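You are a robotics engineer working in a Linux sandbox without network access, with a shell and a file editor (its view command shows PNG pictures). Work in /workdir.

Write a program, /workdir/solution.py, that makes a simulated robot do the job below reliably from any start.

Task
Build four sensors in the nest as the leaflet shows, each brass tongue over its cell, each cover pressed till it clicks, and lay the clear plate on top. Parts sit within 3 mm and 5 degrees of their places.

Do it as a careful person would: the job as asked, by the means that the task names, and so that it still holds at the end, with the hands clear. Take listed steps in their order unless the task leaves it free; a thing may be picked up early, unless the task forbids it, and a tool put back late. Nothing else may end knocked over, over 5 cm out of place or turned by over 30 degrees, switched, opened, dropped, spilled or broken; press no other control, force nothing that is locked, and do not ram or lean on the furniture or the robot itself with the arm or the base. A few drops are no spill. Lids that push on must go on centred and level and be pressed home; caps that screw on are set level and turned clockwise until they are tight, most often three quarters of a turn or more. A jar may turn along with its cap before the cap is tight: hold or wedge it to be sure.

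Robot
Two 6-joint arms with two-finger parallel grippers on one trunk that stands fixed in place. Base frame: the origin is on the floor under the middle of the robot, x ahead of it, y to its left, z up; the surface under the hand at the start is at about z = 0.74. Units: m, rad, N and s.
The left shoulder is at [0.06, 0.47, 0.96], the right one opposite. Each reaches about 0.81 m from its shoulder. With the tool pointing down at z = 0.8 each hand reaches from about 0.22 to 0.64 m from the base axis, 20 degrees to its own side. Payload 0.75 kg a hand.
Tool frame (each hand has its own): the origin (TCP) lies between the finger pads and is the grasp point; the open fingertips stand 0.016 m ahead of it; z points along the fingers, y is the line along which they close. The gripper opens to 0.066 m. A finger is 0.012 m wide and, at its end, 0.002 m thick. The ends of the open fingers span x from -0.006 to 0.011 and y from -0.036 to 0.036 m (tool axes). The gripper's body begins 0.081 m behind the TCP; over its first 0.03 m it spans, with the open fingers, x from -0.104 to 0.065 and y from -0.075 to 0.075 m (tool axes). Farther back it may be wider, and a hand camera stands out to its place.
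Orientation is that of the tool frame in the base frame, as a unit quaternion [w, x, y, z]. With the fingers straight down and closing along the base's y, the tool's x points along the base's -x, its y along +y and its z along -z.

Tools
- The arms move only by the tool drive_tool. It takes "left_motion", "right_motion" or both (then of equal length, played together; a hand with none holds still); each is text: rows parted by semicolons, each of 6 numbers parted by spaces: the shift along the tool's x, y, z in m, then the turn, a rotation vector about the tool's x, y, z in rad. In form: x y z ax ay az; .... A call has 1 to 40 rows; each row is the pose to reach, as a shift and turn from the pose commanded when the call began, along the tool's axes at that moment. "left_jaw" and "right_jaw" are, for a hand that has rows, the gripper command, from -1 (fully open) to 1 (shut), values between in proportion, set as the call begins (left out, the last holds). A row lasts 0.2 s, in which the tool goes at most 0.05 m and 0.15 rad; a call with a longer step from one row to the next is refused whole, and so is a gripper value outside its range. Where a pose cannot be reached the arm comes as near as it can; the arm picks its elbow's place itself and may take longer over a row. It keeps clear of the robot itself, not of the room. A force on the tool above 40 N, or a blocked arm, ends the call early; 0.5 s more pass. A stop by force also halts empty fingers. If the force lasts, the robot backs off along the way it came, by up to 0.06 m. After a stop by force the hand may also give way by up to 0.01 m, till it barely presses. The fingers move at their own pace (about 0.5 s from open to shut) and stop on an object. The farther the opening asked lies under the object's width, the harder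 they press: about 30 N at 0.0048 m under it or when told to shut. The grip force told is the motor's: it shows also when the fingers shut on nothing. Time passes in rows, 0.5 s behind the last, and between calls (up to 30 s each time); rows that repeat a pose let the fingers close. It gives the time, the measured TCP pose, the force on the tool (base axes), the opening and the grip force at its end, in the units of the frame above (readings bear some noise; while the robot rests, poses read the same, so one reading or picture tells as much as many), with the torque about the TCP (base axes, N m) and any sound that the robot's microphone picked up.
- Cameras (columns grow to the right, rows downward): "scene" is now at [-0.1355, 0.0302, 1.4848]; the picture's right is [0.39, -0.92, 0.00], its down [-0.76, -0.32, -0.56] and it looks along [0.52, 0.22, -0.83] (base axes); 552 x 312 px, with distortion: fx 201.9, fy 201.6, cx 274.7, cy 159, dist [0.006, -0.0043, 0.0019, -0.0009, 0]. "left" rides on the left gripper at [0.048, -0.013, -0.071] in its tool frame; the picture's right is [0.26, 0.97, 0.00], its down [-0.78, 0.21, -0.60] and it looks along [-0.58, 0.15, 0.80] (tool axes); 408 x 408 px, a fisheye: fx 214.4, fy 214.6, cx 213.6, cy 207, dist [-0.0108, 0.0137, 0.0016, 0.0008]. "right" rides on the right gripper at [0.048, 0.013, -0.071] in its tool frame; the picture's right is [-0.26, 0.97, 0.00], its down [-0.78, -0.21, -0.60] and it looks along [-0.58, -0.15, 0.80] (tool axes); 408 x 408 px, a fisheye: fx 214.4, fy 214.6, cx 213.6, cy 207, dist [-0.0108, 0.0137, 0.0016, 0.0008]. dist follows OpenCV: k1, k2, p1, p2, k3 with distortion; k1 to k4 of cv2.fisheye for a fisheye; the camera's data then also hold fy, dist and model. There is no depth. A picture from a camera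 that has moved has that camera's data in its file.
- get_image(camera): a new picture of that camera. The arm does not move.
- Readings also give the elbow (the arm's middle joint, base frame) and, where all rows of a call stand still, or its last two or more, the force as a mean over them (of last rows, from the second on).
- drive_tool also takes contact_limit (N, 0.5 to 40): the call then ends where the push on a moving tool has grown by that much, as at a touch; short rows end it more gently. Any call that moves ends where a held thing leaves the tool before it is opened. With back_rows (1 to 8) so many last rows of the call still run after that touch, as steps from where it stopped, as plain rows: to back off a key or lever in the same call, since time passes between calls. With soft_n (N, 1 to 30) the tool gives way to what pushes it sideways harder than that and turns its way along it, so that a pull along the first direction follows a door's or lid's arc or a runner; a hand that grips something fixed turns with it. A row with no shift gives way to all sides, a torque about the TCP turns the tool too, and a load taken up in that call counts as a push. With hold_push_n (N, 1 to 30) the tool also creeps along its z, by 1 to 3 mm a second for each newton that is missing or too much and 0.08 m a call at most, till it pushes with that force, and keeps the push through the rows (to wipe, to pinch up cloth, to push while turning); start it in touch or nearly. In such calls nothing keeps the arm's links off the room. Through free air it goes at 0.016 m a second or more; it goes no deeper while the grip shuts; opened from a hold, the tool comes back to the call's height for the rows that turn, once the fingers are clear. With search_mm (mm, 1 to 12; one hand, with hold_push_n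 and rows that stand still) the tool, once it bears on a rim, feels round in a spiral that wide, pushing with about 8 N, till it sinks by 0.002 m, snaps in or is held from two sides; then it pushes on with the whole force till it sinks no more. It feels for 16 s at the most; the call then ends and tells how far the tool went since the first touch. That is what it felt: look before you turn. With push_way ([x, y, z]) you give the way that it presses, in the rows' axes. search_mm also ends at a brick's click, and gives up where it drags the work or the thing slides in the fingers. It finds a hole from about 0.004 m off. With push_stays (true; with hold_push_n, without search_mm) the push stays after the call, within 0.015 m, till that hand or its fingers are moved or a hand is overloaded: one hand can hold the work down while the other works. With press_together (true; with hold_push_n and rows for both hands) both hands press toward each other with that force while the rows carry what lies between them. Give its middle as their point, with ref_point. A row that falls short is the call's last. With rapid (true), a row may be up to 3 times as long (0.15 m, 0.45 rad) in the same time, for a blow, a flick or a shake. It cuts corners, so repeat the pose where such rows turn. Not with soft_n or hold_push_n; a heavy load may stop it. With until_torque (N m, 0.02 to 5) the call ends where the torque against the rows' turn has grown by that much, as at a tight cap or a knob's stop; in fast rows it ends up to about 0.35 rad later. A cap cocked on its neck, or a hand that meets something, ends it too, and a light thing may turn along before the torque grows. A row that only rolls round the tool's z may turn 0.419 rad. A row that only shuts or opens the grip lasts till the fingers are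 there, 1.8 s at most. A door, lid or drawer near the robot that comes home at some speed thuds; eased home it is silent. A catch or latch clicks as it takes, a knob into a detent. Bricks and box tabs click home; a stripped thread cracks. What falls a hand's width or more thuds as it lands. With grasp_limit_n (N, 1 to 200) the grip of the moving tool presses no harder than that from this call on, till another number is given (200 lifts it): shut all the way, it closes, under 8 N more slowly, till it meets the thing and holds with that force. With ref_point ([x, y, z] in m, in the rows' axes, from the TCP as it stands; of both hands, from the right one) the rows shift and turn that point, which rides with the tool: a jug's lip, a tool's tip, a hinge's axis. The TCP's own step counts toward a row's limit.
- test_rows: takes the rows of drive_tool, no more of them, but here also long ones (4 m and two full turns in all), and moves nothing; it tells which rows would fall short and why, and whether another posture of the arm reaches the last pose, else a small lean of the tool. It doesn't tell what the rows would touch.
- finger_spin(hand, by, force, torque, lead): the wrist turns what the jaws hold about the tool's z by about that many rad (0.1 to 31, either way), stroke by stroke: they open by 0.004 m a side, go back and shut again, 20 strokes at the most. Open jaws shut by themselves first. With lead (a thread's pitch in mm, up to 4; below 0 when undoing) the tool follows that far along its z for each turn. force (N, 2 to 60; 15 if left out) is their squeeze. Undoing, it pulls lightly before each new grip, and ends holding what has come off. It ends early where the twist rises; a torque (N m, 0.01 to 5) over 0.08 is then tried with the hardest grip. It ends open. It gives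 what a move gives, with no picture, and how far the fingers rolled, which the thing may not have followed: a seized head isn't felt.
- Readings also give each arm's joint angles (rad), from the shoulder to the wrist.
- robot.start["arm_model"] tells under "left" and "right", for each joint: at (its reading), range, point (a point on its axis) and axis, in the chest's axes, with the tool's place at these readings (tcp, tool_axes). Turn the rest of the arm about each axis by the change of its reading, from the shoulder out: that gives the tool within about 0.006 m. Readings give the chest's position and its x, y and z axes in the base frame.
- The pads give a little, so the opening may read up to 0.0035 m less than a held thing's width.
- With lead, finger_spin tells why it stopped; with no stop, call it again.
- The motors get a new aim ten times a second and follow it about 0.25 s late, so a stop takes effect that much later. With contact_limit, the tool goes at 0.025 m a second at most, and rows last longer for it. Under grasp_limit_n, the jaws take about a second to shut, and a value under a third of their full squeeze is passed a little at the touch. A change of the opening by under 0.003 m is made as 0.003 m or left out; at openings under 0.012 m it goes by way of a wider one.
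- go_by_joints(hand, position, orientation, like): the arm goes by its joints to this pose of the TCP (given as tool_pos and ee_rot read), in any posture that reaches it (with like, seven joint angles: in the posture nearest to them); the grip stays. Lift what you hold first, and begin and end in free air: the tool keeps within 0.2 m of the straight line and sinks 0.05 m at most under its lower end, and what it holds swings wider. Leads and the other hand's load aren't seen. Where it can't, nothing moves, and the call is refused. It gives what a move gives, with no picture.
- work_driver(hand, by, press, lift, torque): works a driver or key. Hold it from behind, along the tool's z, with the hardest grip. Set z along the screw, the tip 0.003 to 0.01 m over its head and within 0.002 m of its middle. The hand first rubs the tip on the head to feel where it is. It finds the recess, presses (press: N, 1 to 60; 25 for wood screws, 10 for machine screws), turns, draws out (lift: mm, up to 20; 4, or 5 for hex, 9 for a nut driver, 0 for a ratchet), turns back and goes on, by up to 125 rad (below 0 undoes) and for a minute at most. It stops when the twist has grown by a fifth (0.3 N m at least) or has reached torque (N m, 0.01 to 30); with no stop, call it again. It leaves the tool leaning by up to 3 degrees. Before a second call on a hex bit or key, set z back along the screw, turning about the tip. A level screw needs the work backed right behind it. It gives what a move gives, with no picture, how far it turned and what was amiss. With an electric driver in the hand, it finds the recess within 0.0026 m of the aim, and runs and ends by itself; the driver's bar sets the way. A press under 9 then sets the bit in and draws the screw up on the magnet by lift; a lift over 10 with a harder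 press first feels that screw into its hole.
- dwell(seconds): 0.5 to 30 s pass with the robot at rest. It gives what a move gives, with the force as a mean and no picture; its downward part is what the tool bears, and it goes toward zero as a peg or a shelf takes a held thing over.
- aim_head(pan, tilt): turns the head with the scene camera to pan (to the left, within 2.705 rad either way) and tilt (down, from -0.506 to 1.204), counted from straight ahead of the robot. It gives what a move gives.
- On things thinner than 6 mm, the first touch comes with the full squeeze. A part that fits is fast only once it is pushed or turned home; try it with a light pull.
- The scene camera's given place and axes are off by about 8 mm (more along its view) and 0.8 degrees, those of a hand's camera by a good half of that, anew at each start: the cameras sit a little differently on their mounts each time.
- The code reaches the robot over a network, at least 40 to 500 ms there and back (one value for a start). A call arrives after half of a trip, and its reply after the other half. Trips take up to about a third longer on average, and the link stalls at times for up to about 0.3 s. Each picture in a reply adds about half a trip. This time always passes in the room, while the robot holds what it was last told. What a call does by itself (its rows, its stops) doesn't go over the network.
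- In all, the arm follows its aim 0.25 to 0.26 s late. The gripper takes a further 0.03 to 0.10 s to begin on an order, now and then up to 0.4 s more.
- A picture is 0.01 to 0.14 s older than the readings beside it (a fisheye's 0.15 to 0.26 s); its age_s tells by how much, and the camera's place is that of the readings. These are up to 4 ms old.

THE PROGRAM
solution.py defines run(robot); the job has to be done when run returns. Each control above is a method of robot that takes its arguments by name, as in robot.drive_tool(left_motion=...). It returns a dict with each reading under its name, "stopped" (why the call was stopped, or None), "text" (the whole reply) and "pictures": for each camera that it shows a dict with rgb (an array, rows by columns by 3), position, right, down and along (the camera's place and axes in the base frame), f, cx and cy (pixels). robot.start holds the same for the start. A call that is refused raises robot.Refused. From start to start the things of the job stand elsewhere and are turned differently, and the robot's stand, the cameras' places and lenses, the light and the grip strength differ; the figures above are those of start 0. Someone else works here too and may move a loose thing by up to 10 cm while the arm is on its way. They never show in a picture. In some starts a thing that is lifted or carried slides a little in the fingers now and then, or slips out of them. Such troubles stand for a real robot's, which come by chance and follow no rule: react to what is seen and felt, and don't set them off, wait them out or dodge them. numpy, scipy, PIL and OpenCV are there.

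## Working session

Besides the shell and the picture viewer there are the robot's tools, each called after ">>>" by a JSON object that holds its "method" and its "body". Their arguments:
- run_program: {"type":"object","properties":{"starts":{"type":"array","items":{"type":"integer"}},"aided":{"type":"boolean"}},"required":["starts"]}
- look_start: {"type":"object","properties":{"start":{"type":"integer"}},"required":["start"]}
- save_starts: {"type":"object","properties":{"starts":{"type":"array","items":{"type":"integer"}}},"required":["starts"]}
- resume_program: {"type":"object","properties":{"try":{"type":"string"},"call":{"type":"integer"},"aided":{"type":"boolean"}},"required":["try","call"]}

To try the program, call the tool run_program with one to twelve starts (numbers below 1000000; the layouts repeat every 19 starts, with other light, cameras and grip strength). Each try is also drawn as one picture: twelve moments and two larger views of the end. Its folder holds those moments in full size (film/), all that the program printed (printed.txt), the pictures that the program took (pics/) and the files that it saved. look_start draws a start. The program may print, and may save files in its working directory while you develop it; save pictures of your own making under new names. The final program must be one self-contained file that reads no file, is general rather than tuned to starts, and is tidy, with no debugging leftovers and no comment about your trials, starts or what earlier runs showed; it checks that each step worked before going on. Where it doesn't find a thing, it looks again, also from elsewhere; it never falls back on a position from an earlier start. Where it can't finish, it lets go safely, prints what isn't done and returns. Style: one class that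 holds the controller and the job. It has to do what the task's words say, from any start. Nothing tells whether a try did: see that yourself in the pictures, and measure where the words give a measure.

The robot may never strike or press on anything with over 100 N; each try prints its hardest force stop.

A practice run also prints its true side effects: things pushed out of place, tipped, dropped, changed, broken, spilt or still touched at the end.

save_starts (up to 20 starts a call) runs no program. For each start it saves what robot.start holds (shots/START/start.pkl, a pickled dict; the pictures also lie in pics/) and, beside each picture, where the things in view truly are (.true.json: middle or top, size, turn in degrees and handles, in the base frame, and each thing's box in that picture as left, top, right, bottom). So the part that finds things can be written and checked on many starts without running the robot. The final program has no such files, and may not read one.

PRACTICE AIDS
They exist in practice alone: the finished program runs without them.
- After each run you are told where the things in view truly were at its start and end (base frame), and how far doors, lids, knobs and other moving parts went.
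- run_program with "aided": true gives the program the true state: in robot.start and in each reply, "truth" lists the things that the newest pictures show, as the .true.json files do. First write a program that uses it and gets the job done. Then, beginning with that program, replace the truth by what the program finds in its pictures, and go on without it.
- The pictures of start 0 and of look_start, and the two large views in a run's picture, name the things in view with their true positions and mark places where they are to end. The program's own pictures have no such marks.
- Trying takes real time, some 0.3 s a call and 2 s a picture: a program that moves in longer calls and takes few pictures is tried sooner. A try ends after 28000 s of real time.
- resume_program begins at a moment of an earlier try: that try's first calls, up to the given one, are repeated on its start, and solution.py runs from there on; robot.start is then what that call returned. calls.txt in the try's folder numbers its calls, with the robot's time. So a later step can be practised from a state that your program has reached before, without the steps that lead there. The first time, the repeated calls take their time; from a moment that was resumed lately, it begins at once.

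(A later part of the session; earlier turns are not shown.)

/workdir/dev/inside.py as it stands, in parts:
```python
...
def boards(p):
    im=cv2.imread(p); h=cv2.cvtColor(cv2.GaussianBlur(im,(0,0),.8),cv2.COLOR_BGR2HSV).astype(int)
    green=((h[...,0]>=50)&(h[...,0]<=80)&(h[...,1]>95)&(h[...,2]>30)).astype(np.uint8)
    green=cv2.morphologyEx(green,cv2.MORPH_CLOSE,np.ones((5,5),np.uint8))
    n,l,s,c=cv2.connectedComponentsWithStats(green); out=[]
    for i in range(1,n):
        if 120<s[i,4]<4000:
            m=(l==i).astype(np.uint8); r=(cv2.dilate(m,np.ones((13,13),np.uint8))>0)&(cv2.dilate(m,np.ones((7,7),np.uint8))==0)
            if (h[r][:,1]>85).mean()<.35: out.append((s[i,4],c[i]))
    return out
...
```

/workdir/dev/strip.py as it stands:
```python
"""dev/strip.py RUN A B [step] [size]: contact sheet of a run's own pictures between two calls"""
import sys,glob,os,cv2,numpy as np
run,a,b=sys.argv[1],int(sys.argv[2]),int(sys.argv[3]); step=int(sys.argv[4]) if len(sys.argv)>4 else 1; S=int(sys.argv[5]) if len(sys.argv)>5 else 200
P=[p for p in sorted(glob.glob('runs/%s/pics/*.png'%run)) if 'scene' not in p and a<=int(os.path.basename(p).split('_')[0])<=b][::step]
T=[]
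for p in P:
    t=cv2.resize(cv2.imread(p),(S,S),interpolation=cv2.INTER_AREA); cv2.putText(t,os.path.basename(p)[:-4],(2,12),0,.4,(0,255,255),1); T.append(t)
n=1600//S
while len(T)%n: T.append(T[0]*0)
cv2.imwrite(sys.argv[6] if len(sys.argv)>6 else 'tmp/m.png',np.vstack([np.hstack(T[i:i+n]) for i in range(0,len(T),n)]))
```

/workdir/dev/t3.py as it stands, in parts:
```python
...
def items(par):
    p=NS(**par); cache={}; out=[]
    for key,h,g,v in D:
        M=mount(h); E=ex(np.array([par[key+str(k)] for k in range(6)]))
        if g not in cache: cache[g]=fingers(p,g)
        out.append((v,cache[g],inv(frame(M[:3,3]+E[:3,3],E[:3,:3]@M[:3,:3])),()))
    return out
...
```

View /workdir/tmp/m.png

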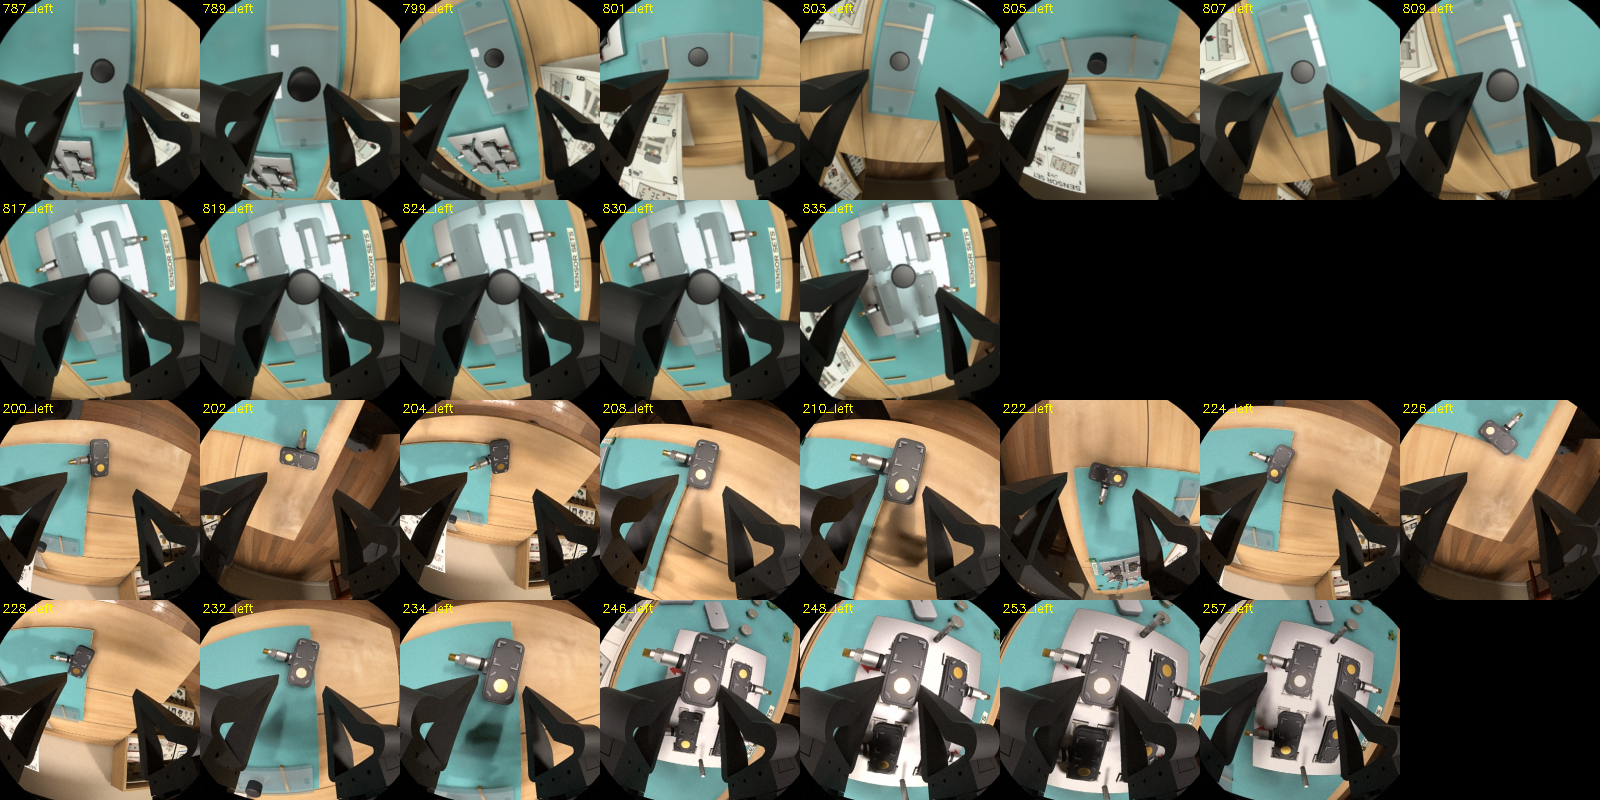

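>>> {"method": "run_program", "body": {"starts": [5010,5011,5012,5013,5014,5015,5016,5017,5018,5019]}}

```text
start 5010: the program ran to its end; ended at 1508 s after 788 calls; force stops 0; side effects: none; picture: runs/046_start5010/film.png
truly, at the start (base frame, m): sensor nest middle [0.46, -0.121, 0.779], turned -90.0 degrees; sensor shell middle [0.343, 0.052, 0.763], turned 100.0 degrees; button cell middle [0.436, -0.296, 0.761], turned -90.0 degrees; radio module middle [0.59, -0.106, 0.755], turned -35.0 degrees; sensor shell middle [0.331, 0.295, 0.759], turned 64.0 degrees; button cell middle [0.436, -0.354, 0.761], turned -90.0 degrees; radio module middle [0.334, -0.379, 0.755], turned -92.0 degrees; sensor shell middle [0.459, 0.085, 0.763], turned -88.0 degrees; button cell middle [0.436, -0.412, 0.761], turned -90.0 degrees; radio module middle [0.33, -0.083, 0.755], turned -170.0 degrees; sensor shell middle [0.445, 0.199, 0.763], turned 89.0 degrees; button cell middle [0.437, -0.47, 0.761], turned -90.0 degrees; radio module middle [0.306, -0.513, 0.755], turned -22.0 degrees; weight plate middle [0.568, 0.15, 0.776], turned -90.0 degrees; snap cover middle [0.511, -0.326, 0.757], turned -90.0 degrees; snap cover middle [0.511, -0.436, 0.757], turned -90.0 degrees
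truly, at the end (base frame, m): sensor nest middle [0.46, -0.121, 0.779], turned -90.0 degrees; sensor shell middle [0.513, -0.167, 0.777], turned -90.0 degrees; sensor shell middle [0.512, -0.074, 0.777], turned -90.0 degrees; sensor shell middle [0.406, -0.169, 0.777], turned 90.0 degrees; sensor shell middle [0.406, -0.075, 0.777], turned 90.0 degrees; weight plate middle [0.46, -0.121, 0.803], turned -90.0 degrees; snap cover middle [0.427, -0.075, 0.779], turned -90.0 degrees; snap cover middle [0.426, -0.169, 0.779], turned -90.0 degrees; snap cover middle [0.492, -0.074, 0.779], turned 90.0 degrees; snap cover middle [0.493, -0.167, 0.779], turned -89.0 degrees
Setback: the module does not sit right.
Four sensors are built and the plate lies on top.

start 5011: the program ran to its end; ended at 1145 s after 634 calls; force stops 0; side effects: none; picture: runs/046_start5011/film.png
truly, at the start (base frame, m): sensor nest middle [0.46, -0.064, 0.779], turned -91.0 degrees; sensor shell middle [0.336, 0.194, 0.763], turned -70.0 degrees; button cell middle [0.433, -0.239, 0.761], turned -91.0 degrees; radio module middle [0.294, -0.254, 0.755], turned -29.0 degrees; sensor shell middle [0.322, 0.024, 0.763], turned -95.0 degrees; button cell middle [0.432, -0.297, 0.761], turned -91.0 degrees; radio module middle [0.297, -0.309, 0.755], turned 0.0 degrees; sensor shell middle [0.441, 0.137, 0.763], turned -14.0 degrees; button cell middle [0.432, -0.355, 0.761], turned -91.0 degrees; radio module middle [0.387, -0.319, 0.755], turned -175.0 degrees; sensor shell middle [0.466, 0.299, 0.763], turned 144.0 degrees; button cell middle [0.431, -0.413, 0.761], turned -91.0 degrees; radio module middle [0.35, -0.166, 0.755], turned -91.0 degrees; weight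 plate middle [0.572, 0.205, 0.776], turned -91.0 degrees; snap cover middle [0.329, -0.459, 0.757], turned 8.0 degrees; snap cover middle [0.507, -0.38, 0.757], turned -91.0 degrees
truly, at the end (base frame, m): sensor nest middle [0.46, -0.064, 0.779], turned -90.0 degrees; sensor shell middle [0.406, -0.017, 0.777], turned 90.0 degrees; sensor shell middle [0.513, -0.111, 0.777], turned -91.0 degrees; sensor shell middle [0.406, -0.111, 0.777], turned 90.0 degrees; sensor shell middle [0.514, -0.017, 0.777], turned -91.0 degrees; weight plate middle [0.459, -0.063, 0.803], turned -91.0 degrees; snap cover middle [0.426, -0.111, 0.779], turned 90.0 degrees; snap cover middle [0.493, -0.111, 0.779], turned -91.0 degrees; snap cover middle [0.494, -0.017, 0.779], turned -90.0 degrees; snap cover middle [0.427, -0.017, 0.779], turned -90.0 degrees
Four sensors are built and the plate lies on top.

start 5012: the program ran to its end; ended at 1306 s after 735 calls; force stops 0; side effects: none; picture: runs/046_start5012/film.png
truly, at the start (base frame, m): sensor nest middle [0.462, -0.037, 0.779], turned -91.0 degrees; sensor shell middle [0.362, 0.168, 0.763], turned -95.0 degrees; button cell middle [0.433, -0.212, 0.761], turned -91.0 degrees; radio module middle [0.588, -0.225, 0.755], turned -96.0 degrees; sensor shell middle [0.479, 0.298, 0.763], turned -180.0 degrees; button cell middle [0.432, -0.27, 0.761], turned -91.0 degrees; radio module middle [0.343, -0.169, 0.755], turned -95.0 degrees; sensor shell middle [0.483, 0.177, 0.763], turned -176.0 degrees; button cell middle [0.431, -0.328, 0.761], turned -91.0 degrees; radio module middle [0.317, -0.349, 0.755], turned -140.0 degrees; sensor shell middle [0.312, 0.078, 0.763], turned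 180.0 degrees; button cell middle [0.43, -0.386, 0.761], turned -91.0 degrees; radio module middle [0.302, -0.399, 0.755], turned 11.0 degrees; weight plate middle [0.578, 0.23, 0.776], turned -91.0 degrees; snap cover middle [0.508, -0.243, 0.757], turned -91.0 degrees; snap cover middle [0.505, -0.353, 0.757], turned -91.0 degrees
truly, at the end (base frame, m): sensor nest middle [0.462, -0.037, 0.779], turned -91.0 degrees; sensor shell middle [0.41, 0.01, 0.777], turned 89.0 degrees; sensor shell middle [0.516, 0.009, 0.777], turned -91.0 degrees; sensor shell middle [0.407, -0.083, 0.777], turned 89.0 degrees; sensor shell middle [0.515, -0.085, 0.777], turned -91.0 degrees; weight plate middle [0.462, -0.036, 0.803], turned -91.0 degrees; snap cover middle [0.495, 0.009, 0.779], turned 89.0 degrees; snap cover middle [0.428, -0.084, 0.779], turned -91.0 degrees; snap cover middle [0.43, 0.01, 0.779], turned -91.0 degrees; snap cover middle [0.494, -0.084, 0.779], turned -91.0 degrees
Setback: the shell is not where it was.
Four sensors are built and the plate lies on top.

start 5013: the program ran to its end; ended at 1497 s after 724 calls; force stops 0; side effects: none; picture: runs/046_start5013/film.png
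truly, at the start (base frame, m): sensor nest middle [0.457, -0.057, 0.779], turned -90.0 degrees; sensor shell middle [0.333, 0.133, 0.763], turned -28.0 degrees; button cell middle [0.433, -0.232, 0.761], turned -90.0 degrees; radio module middle [0.454, -0.465, 0.75], turned 6.0 degrees; sensor shell middle [0.321, 0.333, 0.763], turned 97.0 degrees; button cell middle [0.433, -0.29, 0.761], turned -90.0 degrees; radio module middle [0.329, -0.257, 0.755], turned 152.0 degrees; sensor shell middle [0.455, 0.141, 0.763], turned -21.0 degrees; button cell middle [0.433, -0.348, 0.761], turned -90.0 degrees; radio module middle [0.36, -0.428, 0.755], turned 50.0 degrees; sensor shell middle [0.451, 0.287, 0.763], turned 111.0 degrees; button cell middle [0.434, -0.406, 0.761], turned -90.0 degrees; radio module middle [0.294, -0.385, 0.755], turned 11.0 degrees; weight plate middle [0.565, 0.214, 0.776], turned -90.0 degrees; snap cover middle [0.508, -0.261, 0.757], turned -90.0 degrees; snap cover middle [0.508, -0.371, 0.757], turned -90.0 degrees
truly, at the end (base frame, m): sensor nest middle [0.457, -0.057, 0.779], turned -90.0 degrees; sensor shell middle [0.404, -0.01, 0.777], turned 90.0 degrees; sensor shell middle [0.403, -0.104, 0.777], turned 90.0 degrees; sensor shell middle [0.51, -0.103, 0.777], turned -90.0 degrees; sensor shell middle [0.51, -0.01, 0.777], turned -90.0 degrees; weight plate middle [0.456, -0.056, 0.803], turned -90.0 degrees; snap cover middle [0.489, -0.01, 0.779], turned 91.0 degrees; snap cover middle [0.423, -0.104, 0.779], turned -90.0 degrees; snap cover middle [0.424, -0.01, 0.779], turned 90.0 degrees; snap cover middle [0.49, -0.103, 0.779], turned -91.0 degrees
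Four sensors are built and the plate lies on top.

start 5014: the program ran to its end; ended at 1578 s after 776 calls; force stops 0; side effects: none; picture: runs/046_start5014/film.png
truly, at the start (base frame, m): sensor nest middle [0.465, 0.04, 0.779], turned -90.0 degrees; sensor shell middle [0.36, 0.244, 0.763], turned -94.0 degrees; button cell middle [0.44, -0.135, 0.761], turned -90.0 degrees; radio module middle [0.44, 0.197, 0.755], turned 0.0 degrees; sensor shell middle [0.35, 0.414, 0.763], turned 141.0 degrees; button cell middle [0.44, -0.193, 0.761], turned -90.0 degrees; radio module middle [0.332, -0.068, 0.755], turned 152.0 degrees; sensor shell middle [0.317, 0.072, 0.763], turned -172.0 degrees; button cell middle [0.44, -0.251, 0.761], turned -90.0 degrees; radio module middle [0.316, -0.363, 0.755], turned 130.0 degrees; sensor shell middle [0.465, 0.357, 0.763], turned -85.0 degrees; button cell middle [0.44, -0.309, 0.761], turned -90.0 degrees; radio module middle [0.315, -0.184, 0.755], turned -105.0 degrees; weight plate middle [0.575, 0.31, 0.776], turned -90.0 degrees; snap cover middle [0.515, -0.165, 0.757], turned -90.0 degrees; snap cover middle [0.515, -0.275, 0.757], turned -90.0 degrees
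truly, at the end (base frame, m): sensor nest middle [0.465, 0.04, 0.779], turned -90.0 degrees; sensor shell middle [0.412, -0.007, 0.777], turned 90.0 degrees; sensor shell middle [0.412, 0.088, 0.777], turned 90.0 degrees; sensor shell middle [0.518, 0.087, 0.777], turned -90.0 degrees; sensor shell middle [0.519, -0.006, 0.777], turned -90.0 degrees; weight plate middle [0.465, 0.041, 0.803], turned 90.0 degrees; snap cover middle [0.497, 0.087, 0.779], turned -91.0 degrees; snap cover middle [0.432, -0.007, 0.779], turned 90.0 degrees; snap cover middle [0.432, 0.088, 0.779], turned -90.0 degrees; snap cover middle [0.498, -0.006, 0.779], turned -90.0 degrees
Four sensors are built and the plate lies on top.

start 5015: the program ran to its end; ended at 1345 s after 740 calls; force stops 0; side effects: none; picture: runs/046_start5015/film.png
truly, at the start (base frame, m): sensor nest middle [0.438, -0.066, 0.779], turned 95.0 degrees; sensor shell middle [0.36, 0.144, 0.763], turned -94.0 degrees; button cell middle [0.44, -0.235, 0.761], turned -90.0 degrees; radio module middle [0.3, -0.114, 0.755], turned -21.0 degrees; sensor shell middle [0.376, 0.365, 0.753], turned 6.0 degrees; button cell middle [0.44, -0.293, 0.761], turned -90.0 degrees; radio module middle [0.367, -0.427, 0.755], turned -86.0 degrees; sensor shell middle [0.46, 0.147, 0.763], turned 75.0 degrees; button cell middle [0.44, -0.351, 0.761], turned -90.0 degrees; radio module middle [0.532, -0.245, 0.755], turned 112.0 degrees; sensor shell middle [0.465, 0.257, 0.763], turned -85.0 degrees; button cell middle [0.44, -0.409, 0.761], turned -90.0 degrees; radio module middle [0.313, -0.284, 0.755], turned 88.0 degrees; weight plate middle [0.575, 0.21, 0.776], turned -90.0 degrees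; snap cover middle [0.601, -0.169, 0.757], turned -94.0 degrees; snap cover middle [0.515, -0.375, 0.757], turned -90.0 degrees
truly, at the end (base frame, m): sensor nest middle [0.438, -0.066, 0.779], turned 95.0 degrees; sensor shell middle [0.388, -0.118, 0.777], turned 95.0 degrees; sensor shell middle [0.495, -0.107, 0.777], turned -85.0 degrees; sensor shell middle [0.381, -0.024, 0.777], turned 95.0 degrees; sensor shell middle [0.487, -0.014, 0.777], turned -85.0 degrees; weight plate middle [0.438, -0.065, 0.803], turned -85.0 degrees; snap cover middle [0.475, -0.109, 0.779], turned -85.0 degrees; snap cover middle [0.466, -0.016, 0.779], turned 95.0 degrees; snap cover middle [0.401, -0.022, 0.779], turned -85.0 degrees; snap cover middle [0.409, -0.116, 0.779], turned -84.0 degrees
Four sensors are built and the plate lies on top.

start 5016: the program ran to its end; ended at 1348 s after 717 calls; force stops 0; side effects: none; picture: runs/046_start5016/film.png
truly, at the start (base frame, m): sensor nest middle [0.457, 0.037, 0.779], turned -88.0 degrees; sensor shell middle [0.347, 0.238, 0.763], turned -92.0 degrees; button cell middle [0.437, -0.138, 0.761], turned -88.0 degrees; radio module middle [0.394, -0.13, 0.755], turned 93.0 degrees; sensor shell middle [0.322, 0.389, 0.763], turned 139.0 degrees; button cell middle [0.439, -0.196, 0.761], turned -88.0 degrees; radio module middle [0.298, 0.075, 0.755], turned -21.0 degrees; sensor shell middle [0.452, 0.243, 0.763], turned -86.0 degrees; button cell middle [0.44, -0.254, 0.761], turned -88.0 degrees; radio module middle [0.334, -0.077, 0.755], turned 4.0 degrees; sensor shell middle [0.447, 0.388, 0.763], turned 90.0 degrees; button cell middle [0.442, -0.312, 0.761], turned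 -88.0 degrees; radio module middle [0.461, -0.352, 0.755], turned -172.0 degrees; weight plate middle [0.56, 0.31, 0.776], turned -88.0 degrees; snap cover middle [0.513, -0.134, 0.757], turned -48.0 degrees; snap cover middle [0.516, -0.276, 0.757], turned -88.0 degrees
truly, at the end (base frame, m): sensor nest middle [0.457, 0.037, 0.779], turned -88.0 degrees; sensor shell middle [0.405, -0.012, 0.777], turned 92.0 degrees; sensor shell middle [0.403, 0.083, 0.777], turned 92.0 degrees; sensor shell middle [0.512, -0.008, 0.777], turned -88.0 degrees; sensor shell middle [0.508, 0.086, 0.777], turned -88.0 degrees; weight plate middle [0.458, 0.038, 0.803], turned 92.0 degrees; snap cover middle [0.423, 0.083, 0.779], turned 91.0 degrees; snap cover middle [0.492, -0.009, 0.779], turned 92.0 degrees; snap cover middle [0.425, -0.011, 0.779], turned 91.0 degrees; snap cover middle [0.488, 0.085, 0.779], turned -88.0 degrees
Four sensors are built and the plate lies on top.

start 5017: the program ran to its end; ended at 1804 s after 824 calls; force stops 0; side effects: none; picture: runs/046_start5017/film.png
truly, at the start (base frame, m): sensor nest middle [0.471, 0.002, 0.779], turned 175.0 degrees; sensor shell middle [0.341, 0.287, 0.763], turned -95.0 degrees; button cell middle [0.444, -0.118, 0.761], turned -90.0 degrees; radio module middle [0.303, -0.206, 0.758], turned -179.0 degrees; sensor shell middle [0.34, 0.397, 0.763], turned -148.0 degrees; button cell middle [0.444, -0.176, 0.761], turned -90.0 degrees; radio module middle [0.305, 0.085, 0.755], turned -52.0 degrees; sensor shell middle [0.375, 0.168, 0.763], turned -173.0 degrees; button cell middle [0.444, -0.234, 0.761], turned -90.0 degrees; radio module middle [0.319, -0.275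, 0.755], turned 99.0 degrees; sensor shell middle [0.459, 0.276, 0.763], turned -80.0 degrees; button cell middle [0.443, -0.292, 0.761], turned -90.0 degrees; radio module middle [0.429, -0.376, 0.744], turned 95.0 degrees; weight plate middle [0.581, 0.327, 0.776], turned -90.0 degrees; snap cover middle [0.496, -0.209, 0.757], turned -105.0 degrees; snap cover middle [0.521, -0.353, 0.753], turned -180.0 degrees
truly, at the end (base frame, m): sensor nest middle [0.47, 0.002, 0.779], turned 176.0 degrees; sensor shell middle [0.428, 0.06, 0.777], turned -5.0 degrees; sensor shell middle [0.514, -0.054, 0.777], turned 176.0 degrees; sensor shell middle [0.522, 0.051, 0.777], turned -4.0 degrees; sensor shell middle [0.419, -0.047, 0.777], turned 175.0 degrees; weight plate middle [0.47, 0.003, 0.803], turned 175.0 degrees; snap cover middle [0.421, -0.027, 0.779], turned -4.0 degrees; snap cover middle [0.52, 0.031, 0.779], turned 176.0 degrees; snap cover middle [0.427, 0.039, 0.779], turned 176.0 degrees; snap cover middle [0.515, -0.034, 0.779], turned 176.0 degrees
Setback: the shell is not where it was.
Setback: the cover does not go in.
Four sensors are built and the plate lies on top.

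start 5018: the program ran to its end; ended at 1446 s after 820 calls; force stops 0; side effects: none; picture: runs/046_start5018/film.png
truly, at the start (base frame, m): sensor nest middle [0.423, -0.016, 0.779], turned -90.0 degrees; sensor shell middle [0.313, 0.193, 0.763], turned -104.0 degrees; button cell middle [0.398, -0.191, 0.761], turned -90.0 degrees; radio module middle [0.327, -0.318, 0.755], turned -123.0 degrees; sensor shell middle [0.323, 0.336, 0.763], turned -108.0 degrees; button cell middle [0.398, -0.249, 0.761], turned -90.0 degrees; radio module middle [0.369, -0.421, 0.755], turned 46.0 degrees; sensor shell middle [0.419, 0.179, 0.763], turned 157.0 degrees; button cell middle [0.398, -0.307, 0.761], turned -90.0 degrees; radio module middle [0.282, -0.005, 0.755], turned 93.0 degrees; sensor shell middle [0.422, 0.301, 0.763], turned -85.0 degrees; button cell middle [0.398, -0.365, 0.761], turned -90.0 degrees; radio module middle [0.278, -0.374, 0.755], turned 152.0 degrees; weight plate middle [0.532, 0.255, 0.776], turned -90.0 degrees; snap cover middle [0.473, -0.22, 0.757], turned -90.0 degrees; snap cover middle [0.473, -0.33, 0.757], turned -90.0 degrees
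truly, at the end (base frame, m): sensor nest middle [0.423, -0.016, 0.779], turned -90.0 degrees; sensor shell middle [0.37, -0.063, 0.777], turned 90.0 degrees; sensor shell middle [0.477, -0.063, 0.777], turned -90.0 degrees; sensor shell middle [0.369, 0.031, 0.777], turned 90.0 degrees; sensor shell middle [0.476, 0.03, 0.777], turned -90.0 degrees; weight plate middle [0.423, -0.015, 0.803], turned -90.0 degrees; snap cover middle [0.39, -0.063, 0.779], turned -89.0 degrees; snap cover middle [0.456, 0.03, 0.779], turned 90.0 degrees; snap cover middle [0.456, -0.063, 0.779], turned -90.0 degrees; snap cover middle [0.39, 0.031, 0.779], turned -90.0 degrees
Setback: the cell does not sit right.
Setback: the module is not where it was.
Setback: stopped in row 4 (left hand): the held thing left the tool.
Four sensors are built and the plate lies on top.

start 5019: the program ran to its end; ended at 1765 s after 787 calls; force stops 0; side effects: none; picture: runs/046_start5019/film.png
truly, at the start (base frame, m): sensor nest middle [0.465, 0.04, 0.779], turned -90.0 degrees; sensor shell middle [0.331, 0.251, 0.763], turned -94.0 degrees; button cell middle [0.44, -0.135, 0.761], turned -90.0 degrees; radio module middle [0.542, -0.107, 0.755], turned 7.0 degrees; sensor shell middle [0.333, 0.35, 0.763], turned -171.0 degrees; button cell middle [0.44, -0.193, 0.761], turned -90.0 degrees; radio module middle [0.298, 0.097, 0.755], turned 138.0 degrees; sensor shell middle [0.465, 0.246, 0.763], turned -88.0 degrees; button cell middle [0.44, -0.251, 0.761], turned -90.0 degrees; radio module middle [0.342, -0.358, 0.755], turned -9.0 degrees; sensor shell middle [0.465, 0.357, 0.763], turned -85.0 degrees; button cell middle [0.44, -0.309, 0.761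], turned -90.0 degrees; radio module middle [0.469, -0.368, 0.75], turned 23.0 degrees; weight plate middle [0.575, 0.31, 0.776], turned -90.0 degrees; snap cover middle [0.313, -0.031, 0.757], turned 176.0 degrees; snap cover middle [0.515, -0.275, 0.757], turned -90.0 degrees
truly, at the end (base frame, m): sensor nest middle [0.465, 0.04, 0.779], turned -90.0 degrees; sensor shell middle [0.411, -0.007, 0.777], turned 89.0 degrees; sensor shell middle [0.412, 0.087, 0.777], turned 90.0 degrees; sensor shell middle [0.518, -0.007, 0.777], turned -90.0 degrees; sensor shell middle [0.518, 0.087, 0.777], turned -90.0 degrees; weight plate middle [0.464, 0.041, 0.803], turned 90.0 degrees; snap cover middle [0.497, 0.087, 0.779], turned -90.0 degrees; snap cover middle [0.432, -0.007, 0.779], turned -91.0 degrees; snap cover middle [0.432, 0.087, 0.779], turned 90.0 degrees; snap cover middle [0.498, -0.007, 0.779], turned -90.0 degrees
Setback: the cover is not where it was.
Setback: the module is not where it was.
Setback: the fingers were held up.
Four sensors are built and the plate lies on top.
```

```bash
cd /workdir && cp solution.py tmp/final_045.py && sed -i 's/h\[...,0\]>=50/h[...,0]>=42/; s/h\[...,1\]>95)&(h\[...,2\]>30/h[...,1]>80)\&(h[...,2]>22/; s/120<s/70<s/; s/<\.35/<.45/' dev/inside.py && python3 dev/inside.py 046
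```

```text
(no output)
```

View /workdir/tmp/m.png

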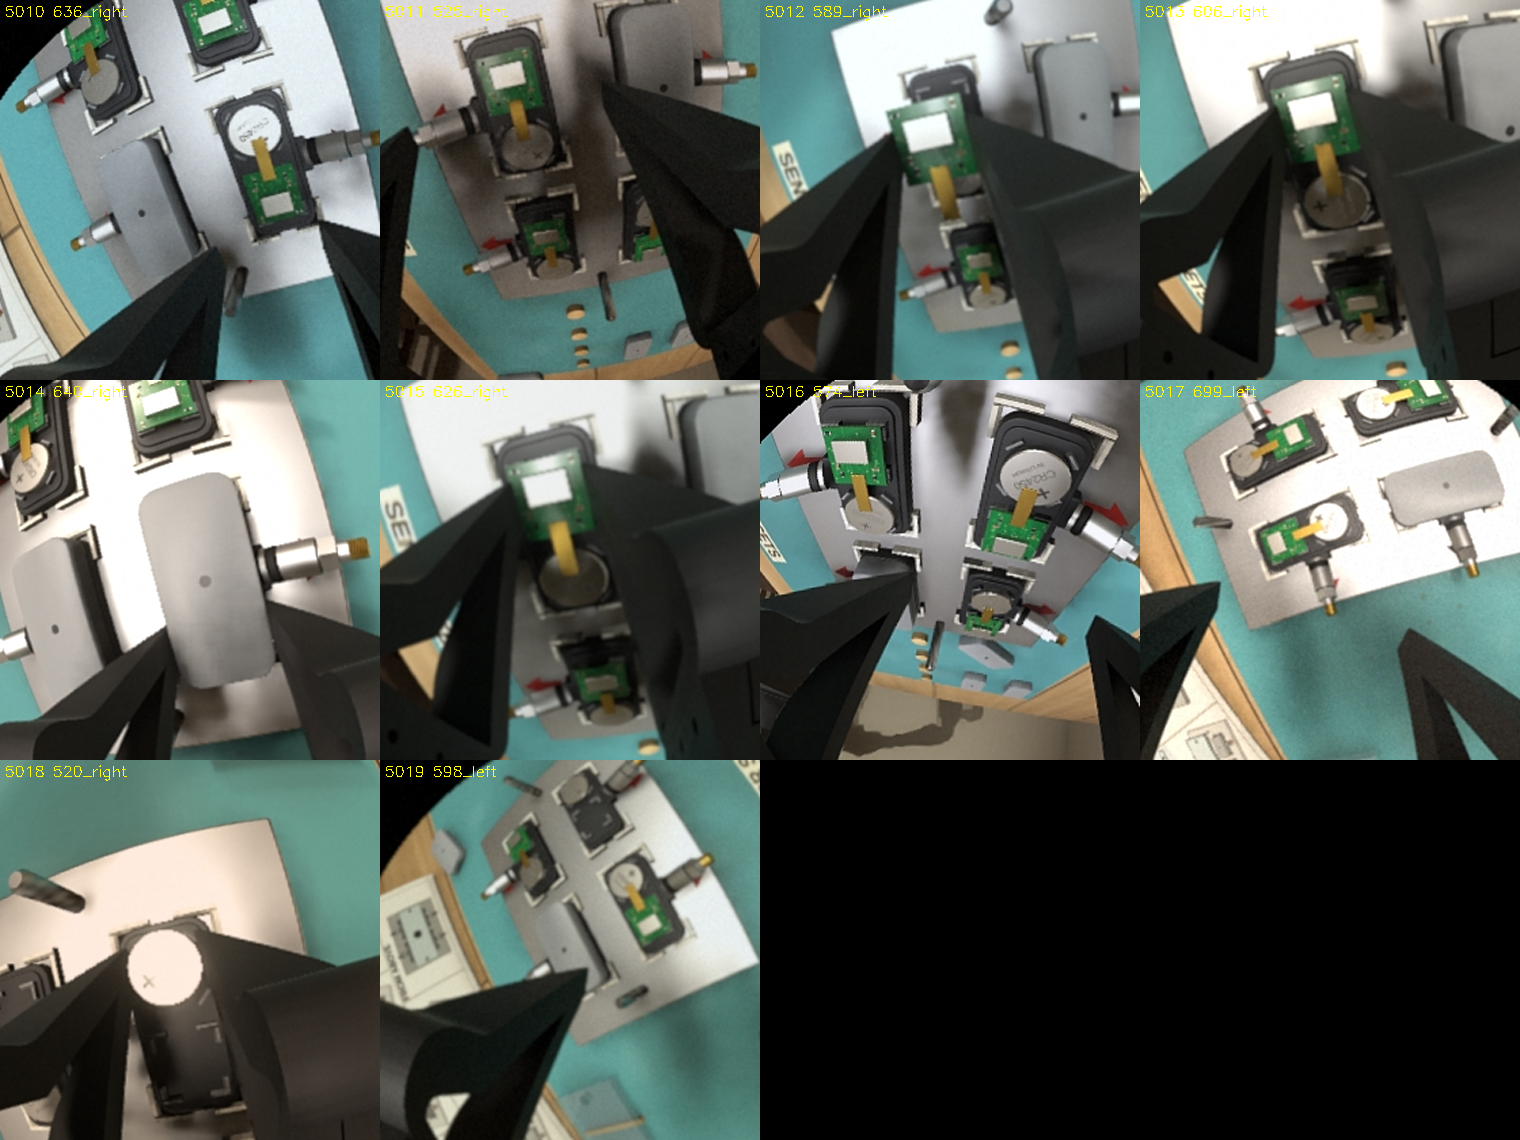

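```bash
cd /workdir && grep go_by runs/046_start5018/calls.txt runs/046_start5017/calls.txt runs/046_start5010/calls.txt | grep -v ":[12] "; python3 dev/strip.py 046_start5018 180 700 1 133 tmp/m.png
```

```text
runs/046_start5018/calls.txt:762 1343.4 s go_by_joints
```

View /workdir/tmp/m.png

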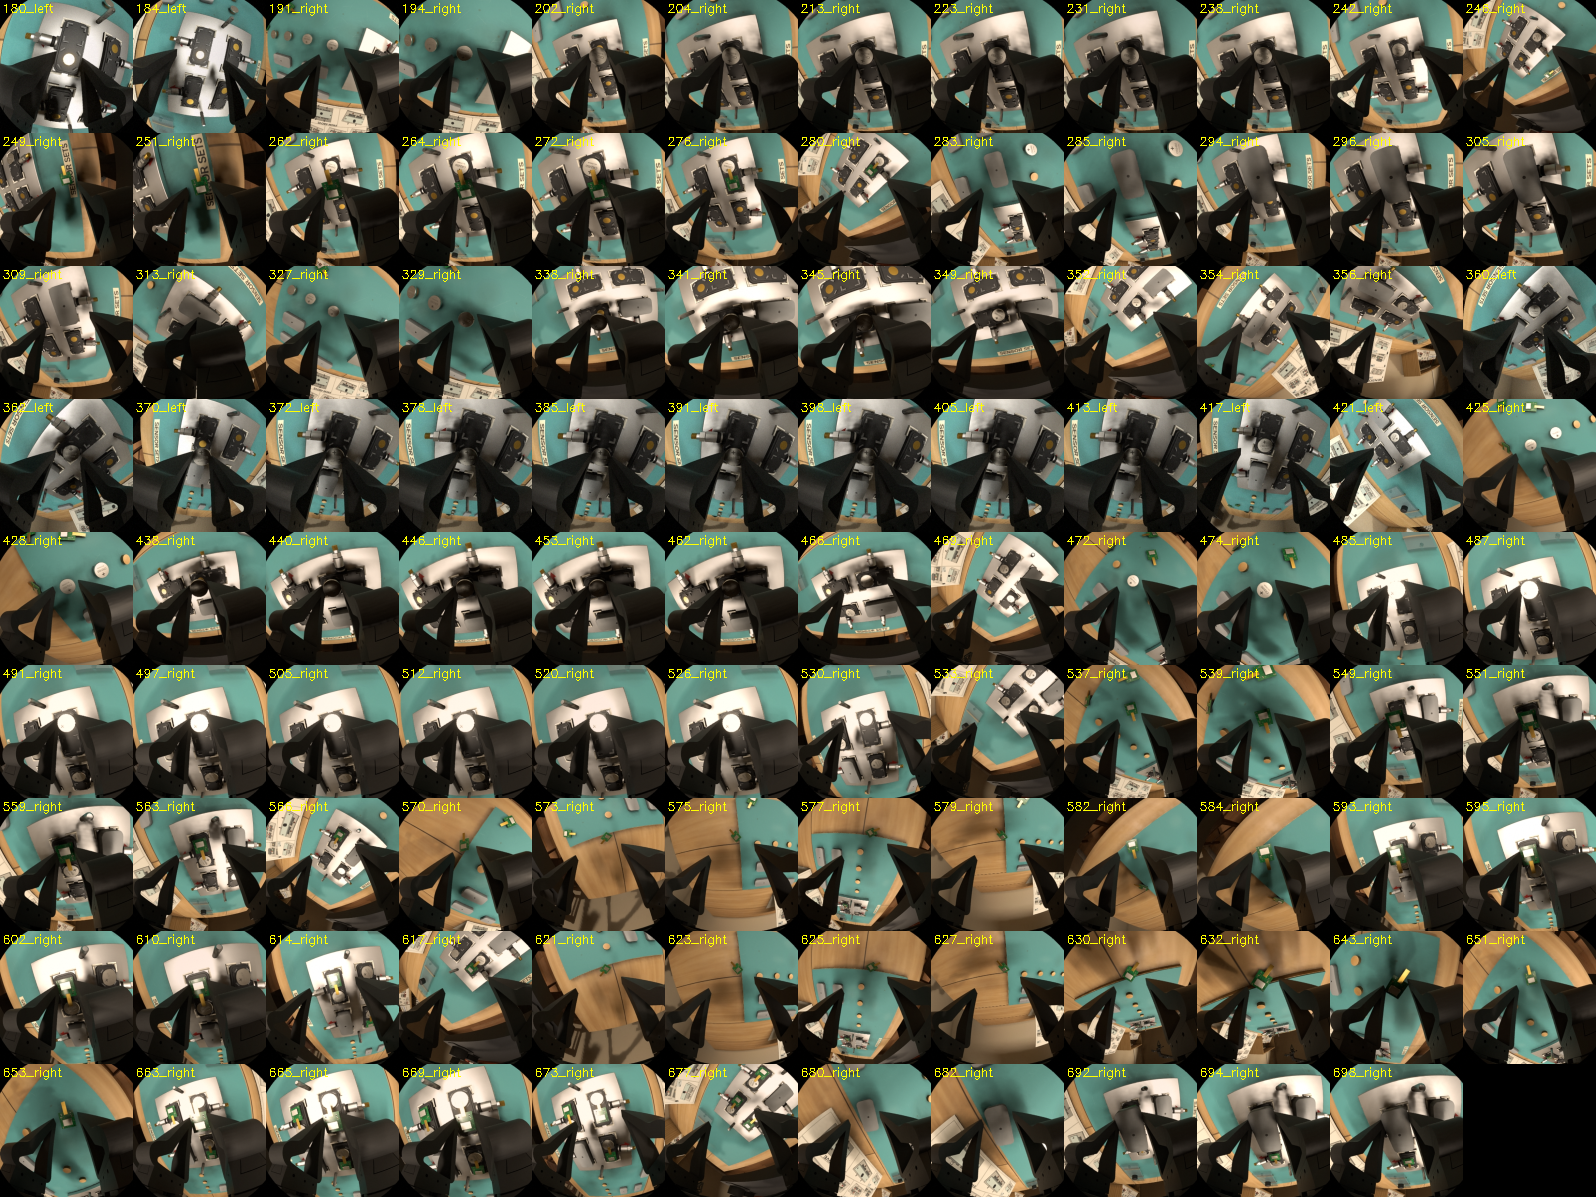

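```bash
cd /workdir && python3 - <<'E'
import glob,os
for run,pic in (('046_start5018','677_right.png'),('046_start5010','636_right.png'),('046_start5017','699_left.png')):
    calls=[int(l.split()[0]) for l in open('runs/%s/calls.txt'%run) if 'get_image' in l]
    P=[os.path.basename(p) for p in sorted(glob.glob('runs/%s/pics/*.png'%run)) if not os.path.basename(p).startswith('000')]
    k=P.index(pic); print(run,list(zip(calls,P))[k-2:k+5])
E
cat > tmp/stub.py <<'E'
def run(robot):
    seen = {}
    for reply in [robot.start] + [robot.get_image(camera=c) for c in ("left", "right", "scene")]:
        for t in reply.get("truth") or []:
            seen[(t["name"], tuple(round(v, 2) for v in t["centre"]))] = t
    for t in seen.values():
        if t["centre"][2] > 0.77:
            print({k: v for k, v in t.items() if k in ("name", "centre", "tilt") or "turn" in k or "yaw" in k})
E
cmp solution.py tmp/final_045.py && cp tmp/stub.py solution.py; python3 dev/strip.py 046_start5010 590 700 1 160 tmp/a.png; python3 dev/strip.py 046_start5017 680 880 1 160 tmp/b.png; python3 -c "
import cv2,numpy as np
cv2.imwrite('tmp/m.png',np.vstack([cv2.imread('tmp/%s.png'%k) for k in 'ab']))"
```

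```text
046_start5018 [(617, '669_right.png'), (621, '673_right.png'), (624, '677_right.png'), (627, '680_right.png'), (629, '682_right.png'), (639, '692_right.png'), (641, '694_right.png')]
046_start5010 [(583, '632_right.png'), (585, '634_right.png'), (587, '636_right.png'), (589, '638_right.png'), (597, '646_right.png'), (599, '648_right.png'), (604, '653_right.png')]
046_start5017 [(638, '692_left.png'), (642, '696_left.png'), (645, '699_left.png'), (649, '704_right.png'), (651, '706_right.png'), (659, '714_right.png'), (661, '716_right.png')]
```

View /workdir/tmp/m.png

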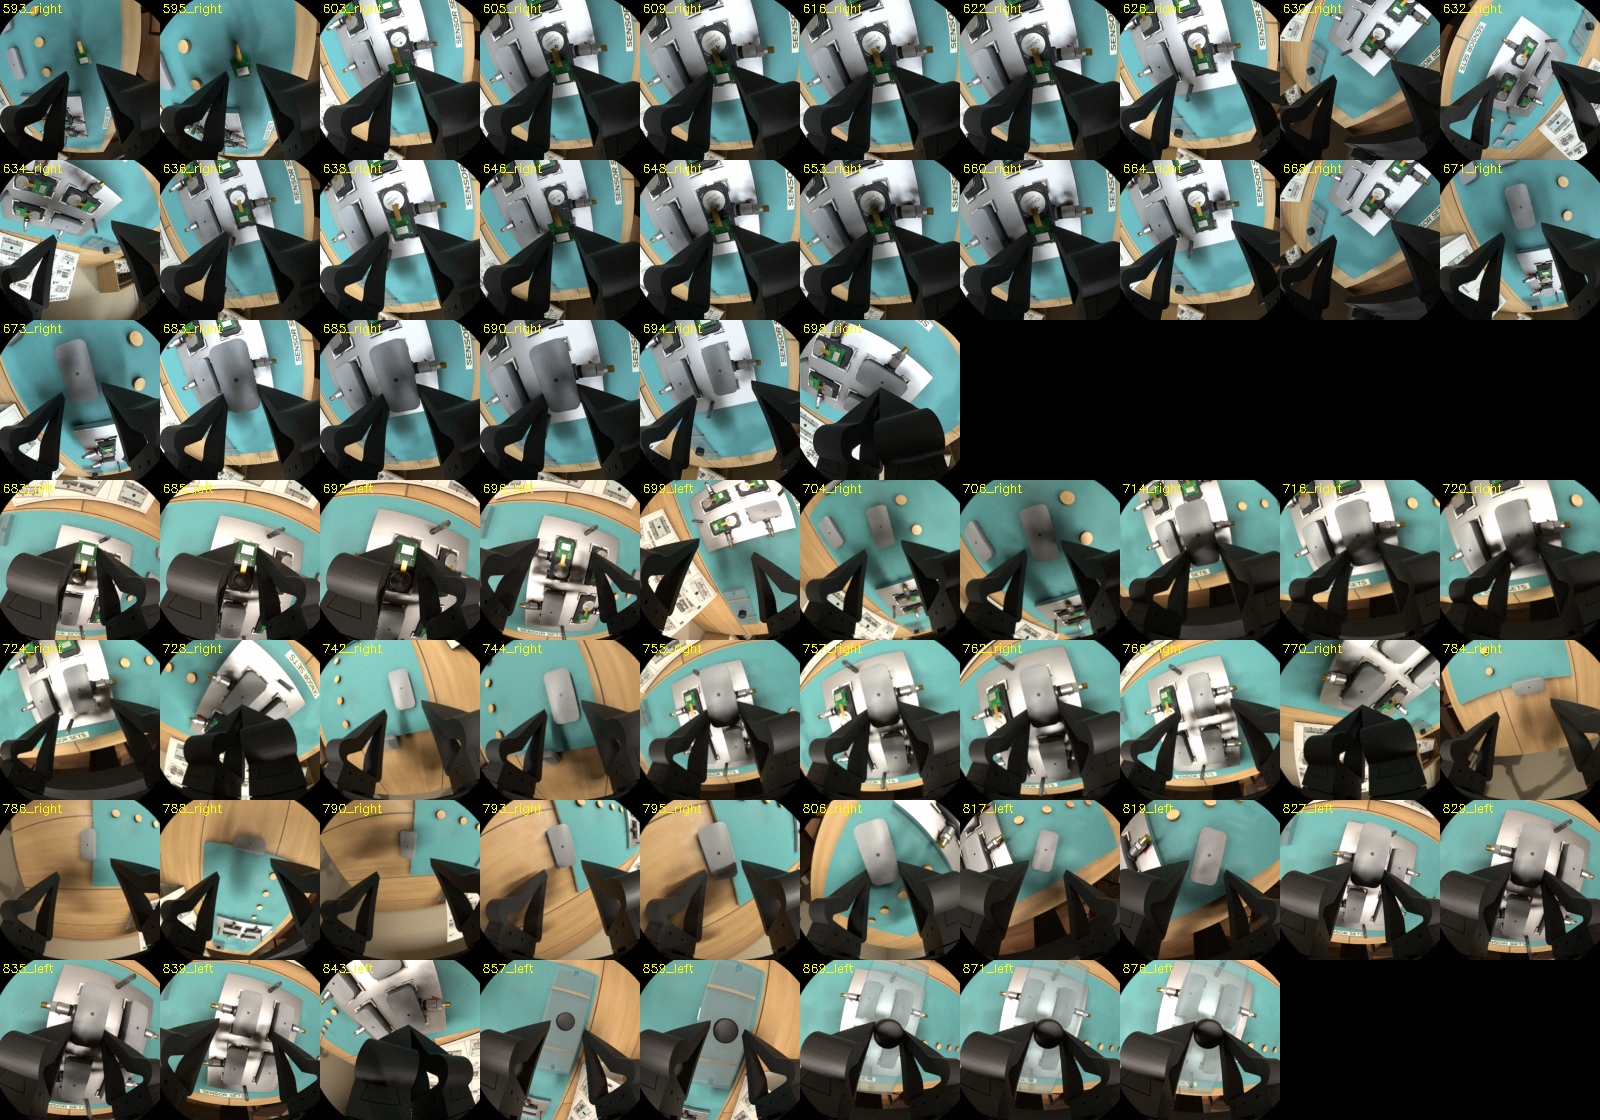

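```bash
cd /workdir && python3 - <<'E'
import glob,os
run,pic='046_start5010','668_right.png'
calls=[int(l.split()[0]) for l in open('runs/%s/calls.txt'%run) if 'get_image' in l]
P=[os.path.basename(p) for p in sorted(glob.glob('runs/%s/pics/*.png'%run)) if not os.path.basename(p).startswith('000')]
print(calls[P.index(pic)])
E
python3 dev/strip.py 046_start5017 250 470 1 160 tmp/m.png
```

```text
618
```

>>> {"method": "resume_program", "body": {"try": "046_start5018", "call": 624, "aided": true}}

```text
start 5018: the program ran to its end; ended at 1132 s after 3 calls; force stops 0; side effects: none; picture: runs/047_start5018/film.png
truly, at the start (base frame, m): sensor nest middle [0.423, -0.016, 0.779], turned -90.0 degrees; sensor shell middle [0.313, 0.193, 0.763], turned -104.0 degrees; button cell middle [0.398, -0.191, 0.761], turned -90.0 degrees; radio module middle [0.327, -0.318, 0.755], turned -123.0 degrees; sensor shell middle [0.323, 0.336, 0.763], turned -108.0 degrees; button cell middle [0.398, -0.249, 0.761], turned -90.0 degrees; radio module middle [0.369, -0.421, 0.755], turned 46.0 degrees; sensor shell middle [0.419, 0.179, 0.763], turned 157.0 degrees; button cell middle [0.398, -0.307, 0.761], turned -90.0 degrees; radio module middle [0.282, -0.005, 0.755], turned 93.0 degrees; sensor shell middle [0.422, 0.301, 0.763], turned -85.0 degrees; button cell middle [0.398, -0.365, 0.761], turned -90.0 degrees; radio module middle [0.278, -0.374, 0.755], turned 152.0 degrees; weight plate middle [0.532, 0.255, 0.776], turned -90.0 degrees; snap cover middle [0.473, -0.22, 0.757], turned -90.0 degrees; snap cover middle [0.473, -0.33, 0.757], turned -90.0 degrees
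truly, at the end (base frame, m): sensor nest middle [0.423, -0.016, 0.779], turned -90.0 degrees; sensor shell middle [0.37, -0.063, 0.777], turned 90.0 degrees; radio module middle [0.456, -0.071, 0.779], turned -90.0 degrees; sensor shell middle [0.476, -0.063, 0.777], turned -90.0 degrees; button cell middle [0.39, 0.014, 0.777], turned 20.0 degrees; radio module middle [0.457, 0.024, 0.779], turned -91.0 degrees; sensor shell middle [0.37, 0.031, 0.777], turned 90.0 degrees; button cell middle [0.457, 0.049, 0.777], turned 117.0 degrees; sensor shell middle [0.477, 0.032, 0.777], turned -90.0 degrees; button cell middle [0.455, -0.046, 0.777], turned 107.0 degrees; radio module middle [0.391, 0.039, 0.779], turned 90.0 degrees; weight plate middle [0.532, 0.255, 0.776], turned -90.0 degrees; snap cover middle [0.39, -0.063, 0.779], turned -89.0 degrees; snap cover middle [0.473, -0.331, 0.757], turned -90.0 degrees; snap cover middle [0.564, -0.197, 0.757], turned -99.0 degrees; snap cover middle [0.543, -0.33, 0.757], turned -90.0 degrees
{'name': 'sensor nest', 'centre': [0.423, -0.016, 0.779], 'yaw': -90.0, 'tilt': 0}
{'name': 'sensor shell', 'centre': [0.37, -0.063, 0.777], 'yaw': 90.0, 'tilt': 0}
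{'name': 'button cell', 'centre': [0.39, -0.08, 0.777], 'yaw': -22.0, 'tilt': 0}
{'name': 'radio module', 'centre': [0.456, -0.071, 0.779], 'yaw': -90.0, 'tilt': 0}
{'name': 'sensor shell', 'centre': [0.476, -0.063, 0.777], 'yaw': -90.0, 'tilt': 0}
{'name': 'button cell', 'centre': [0.39, 0.014, 0.777], 'yaw': 20.0, 'tilt': 0}
{'name': 'radio module', 'centre': [0.457, 0.024, 0.779], 'yaw': -91.0, 'tilt': 0}
{'name': 'sensor shell', 'centre': [0.37, 0.031, 0.777], 'yaw': 90.0, 'tilt': 0}
{'name': 'button cell', 'centre': [0.457, 0.049, 0.777], 'yaw': 117.0, 'tilt': 0}
{'name': 'radio module', 'centre': [0.39, -0.056, 0.779], 'yaw': 90.0, 'tilt': 0}
{'name': 'sensor shell', 'centre': [0.477, 0.032, 0.777], 'yaw': -90.0, 'tilt': 0}
{'name': 'button cell', 'centre': [0.455, -0.046, 0.777], 'yaw': 107.0, 'tilt': 0}
{'name': 'radio module', 'centre': [0.391, 0.039, 0.779], 'yaw': 90.0, 'tilt': 0}
{'name': 'weight plate', 'centre': [0.532, 0.255, 0.776], 'yaw': -90.0, 'tilt': 0}
{'name': 'snap cover', 'centre': [0.39, -0.063, 0.779], 'yaw': -89.0, 'tilt': 0}
```

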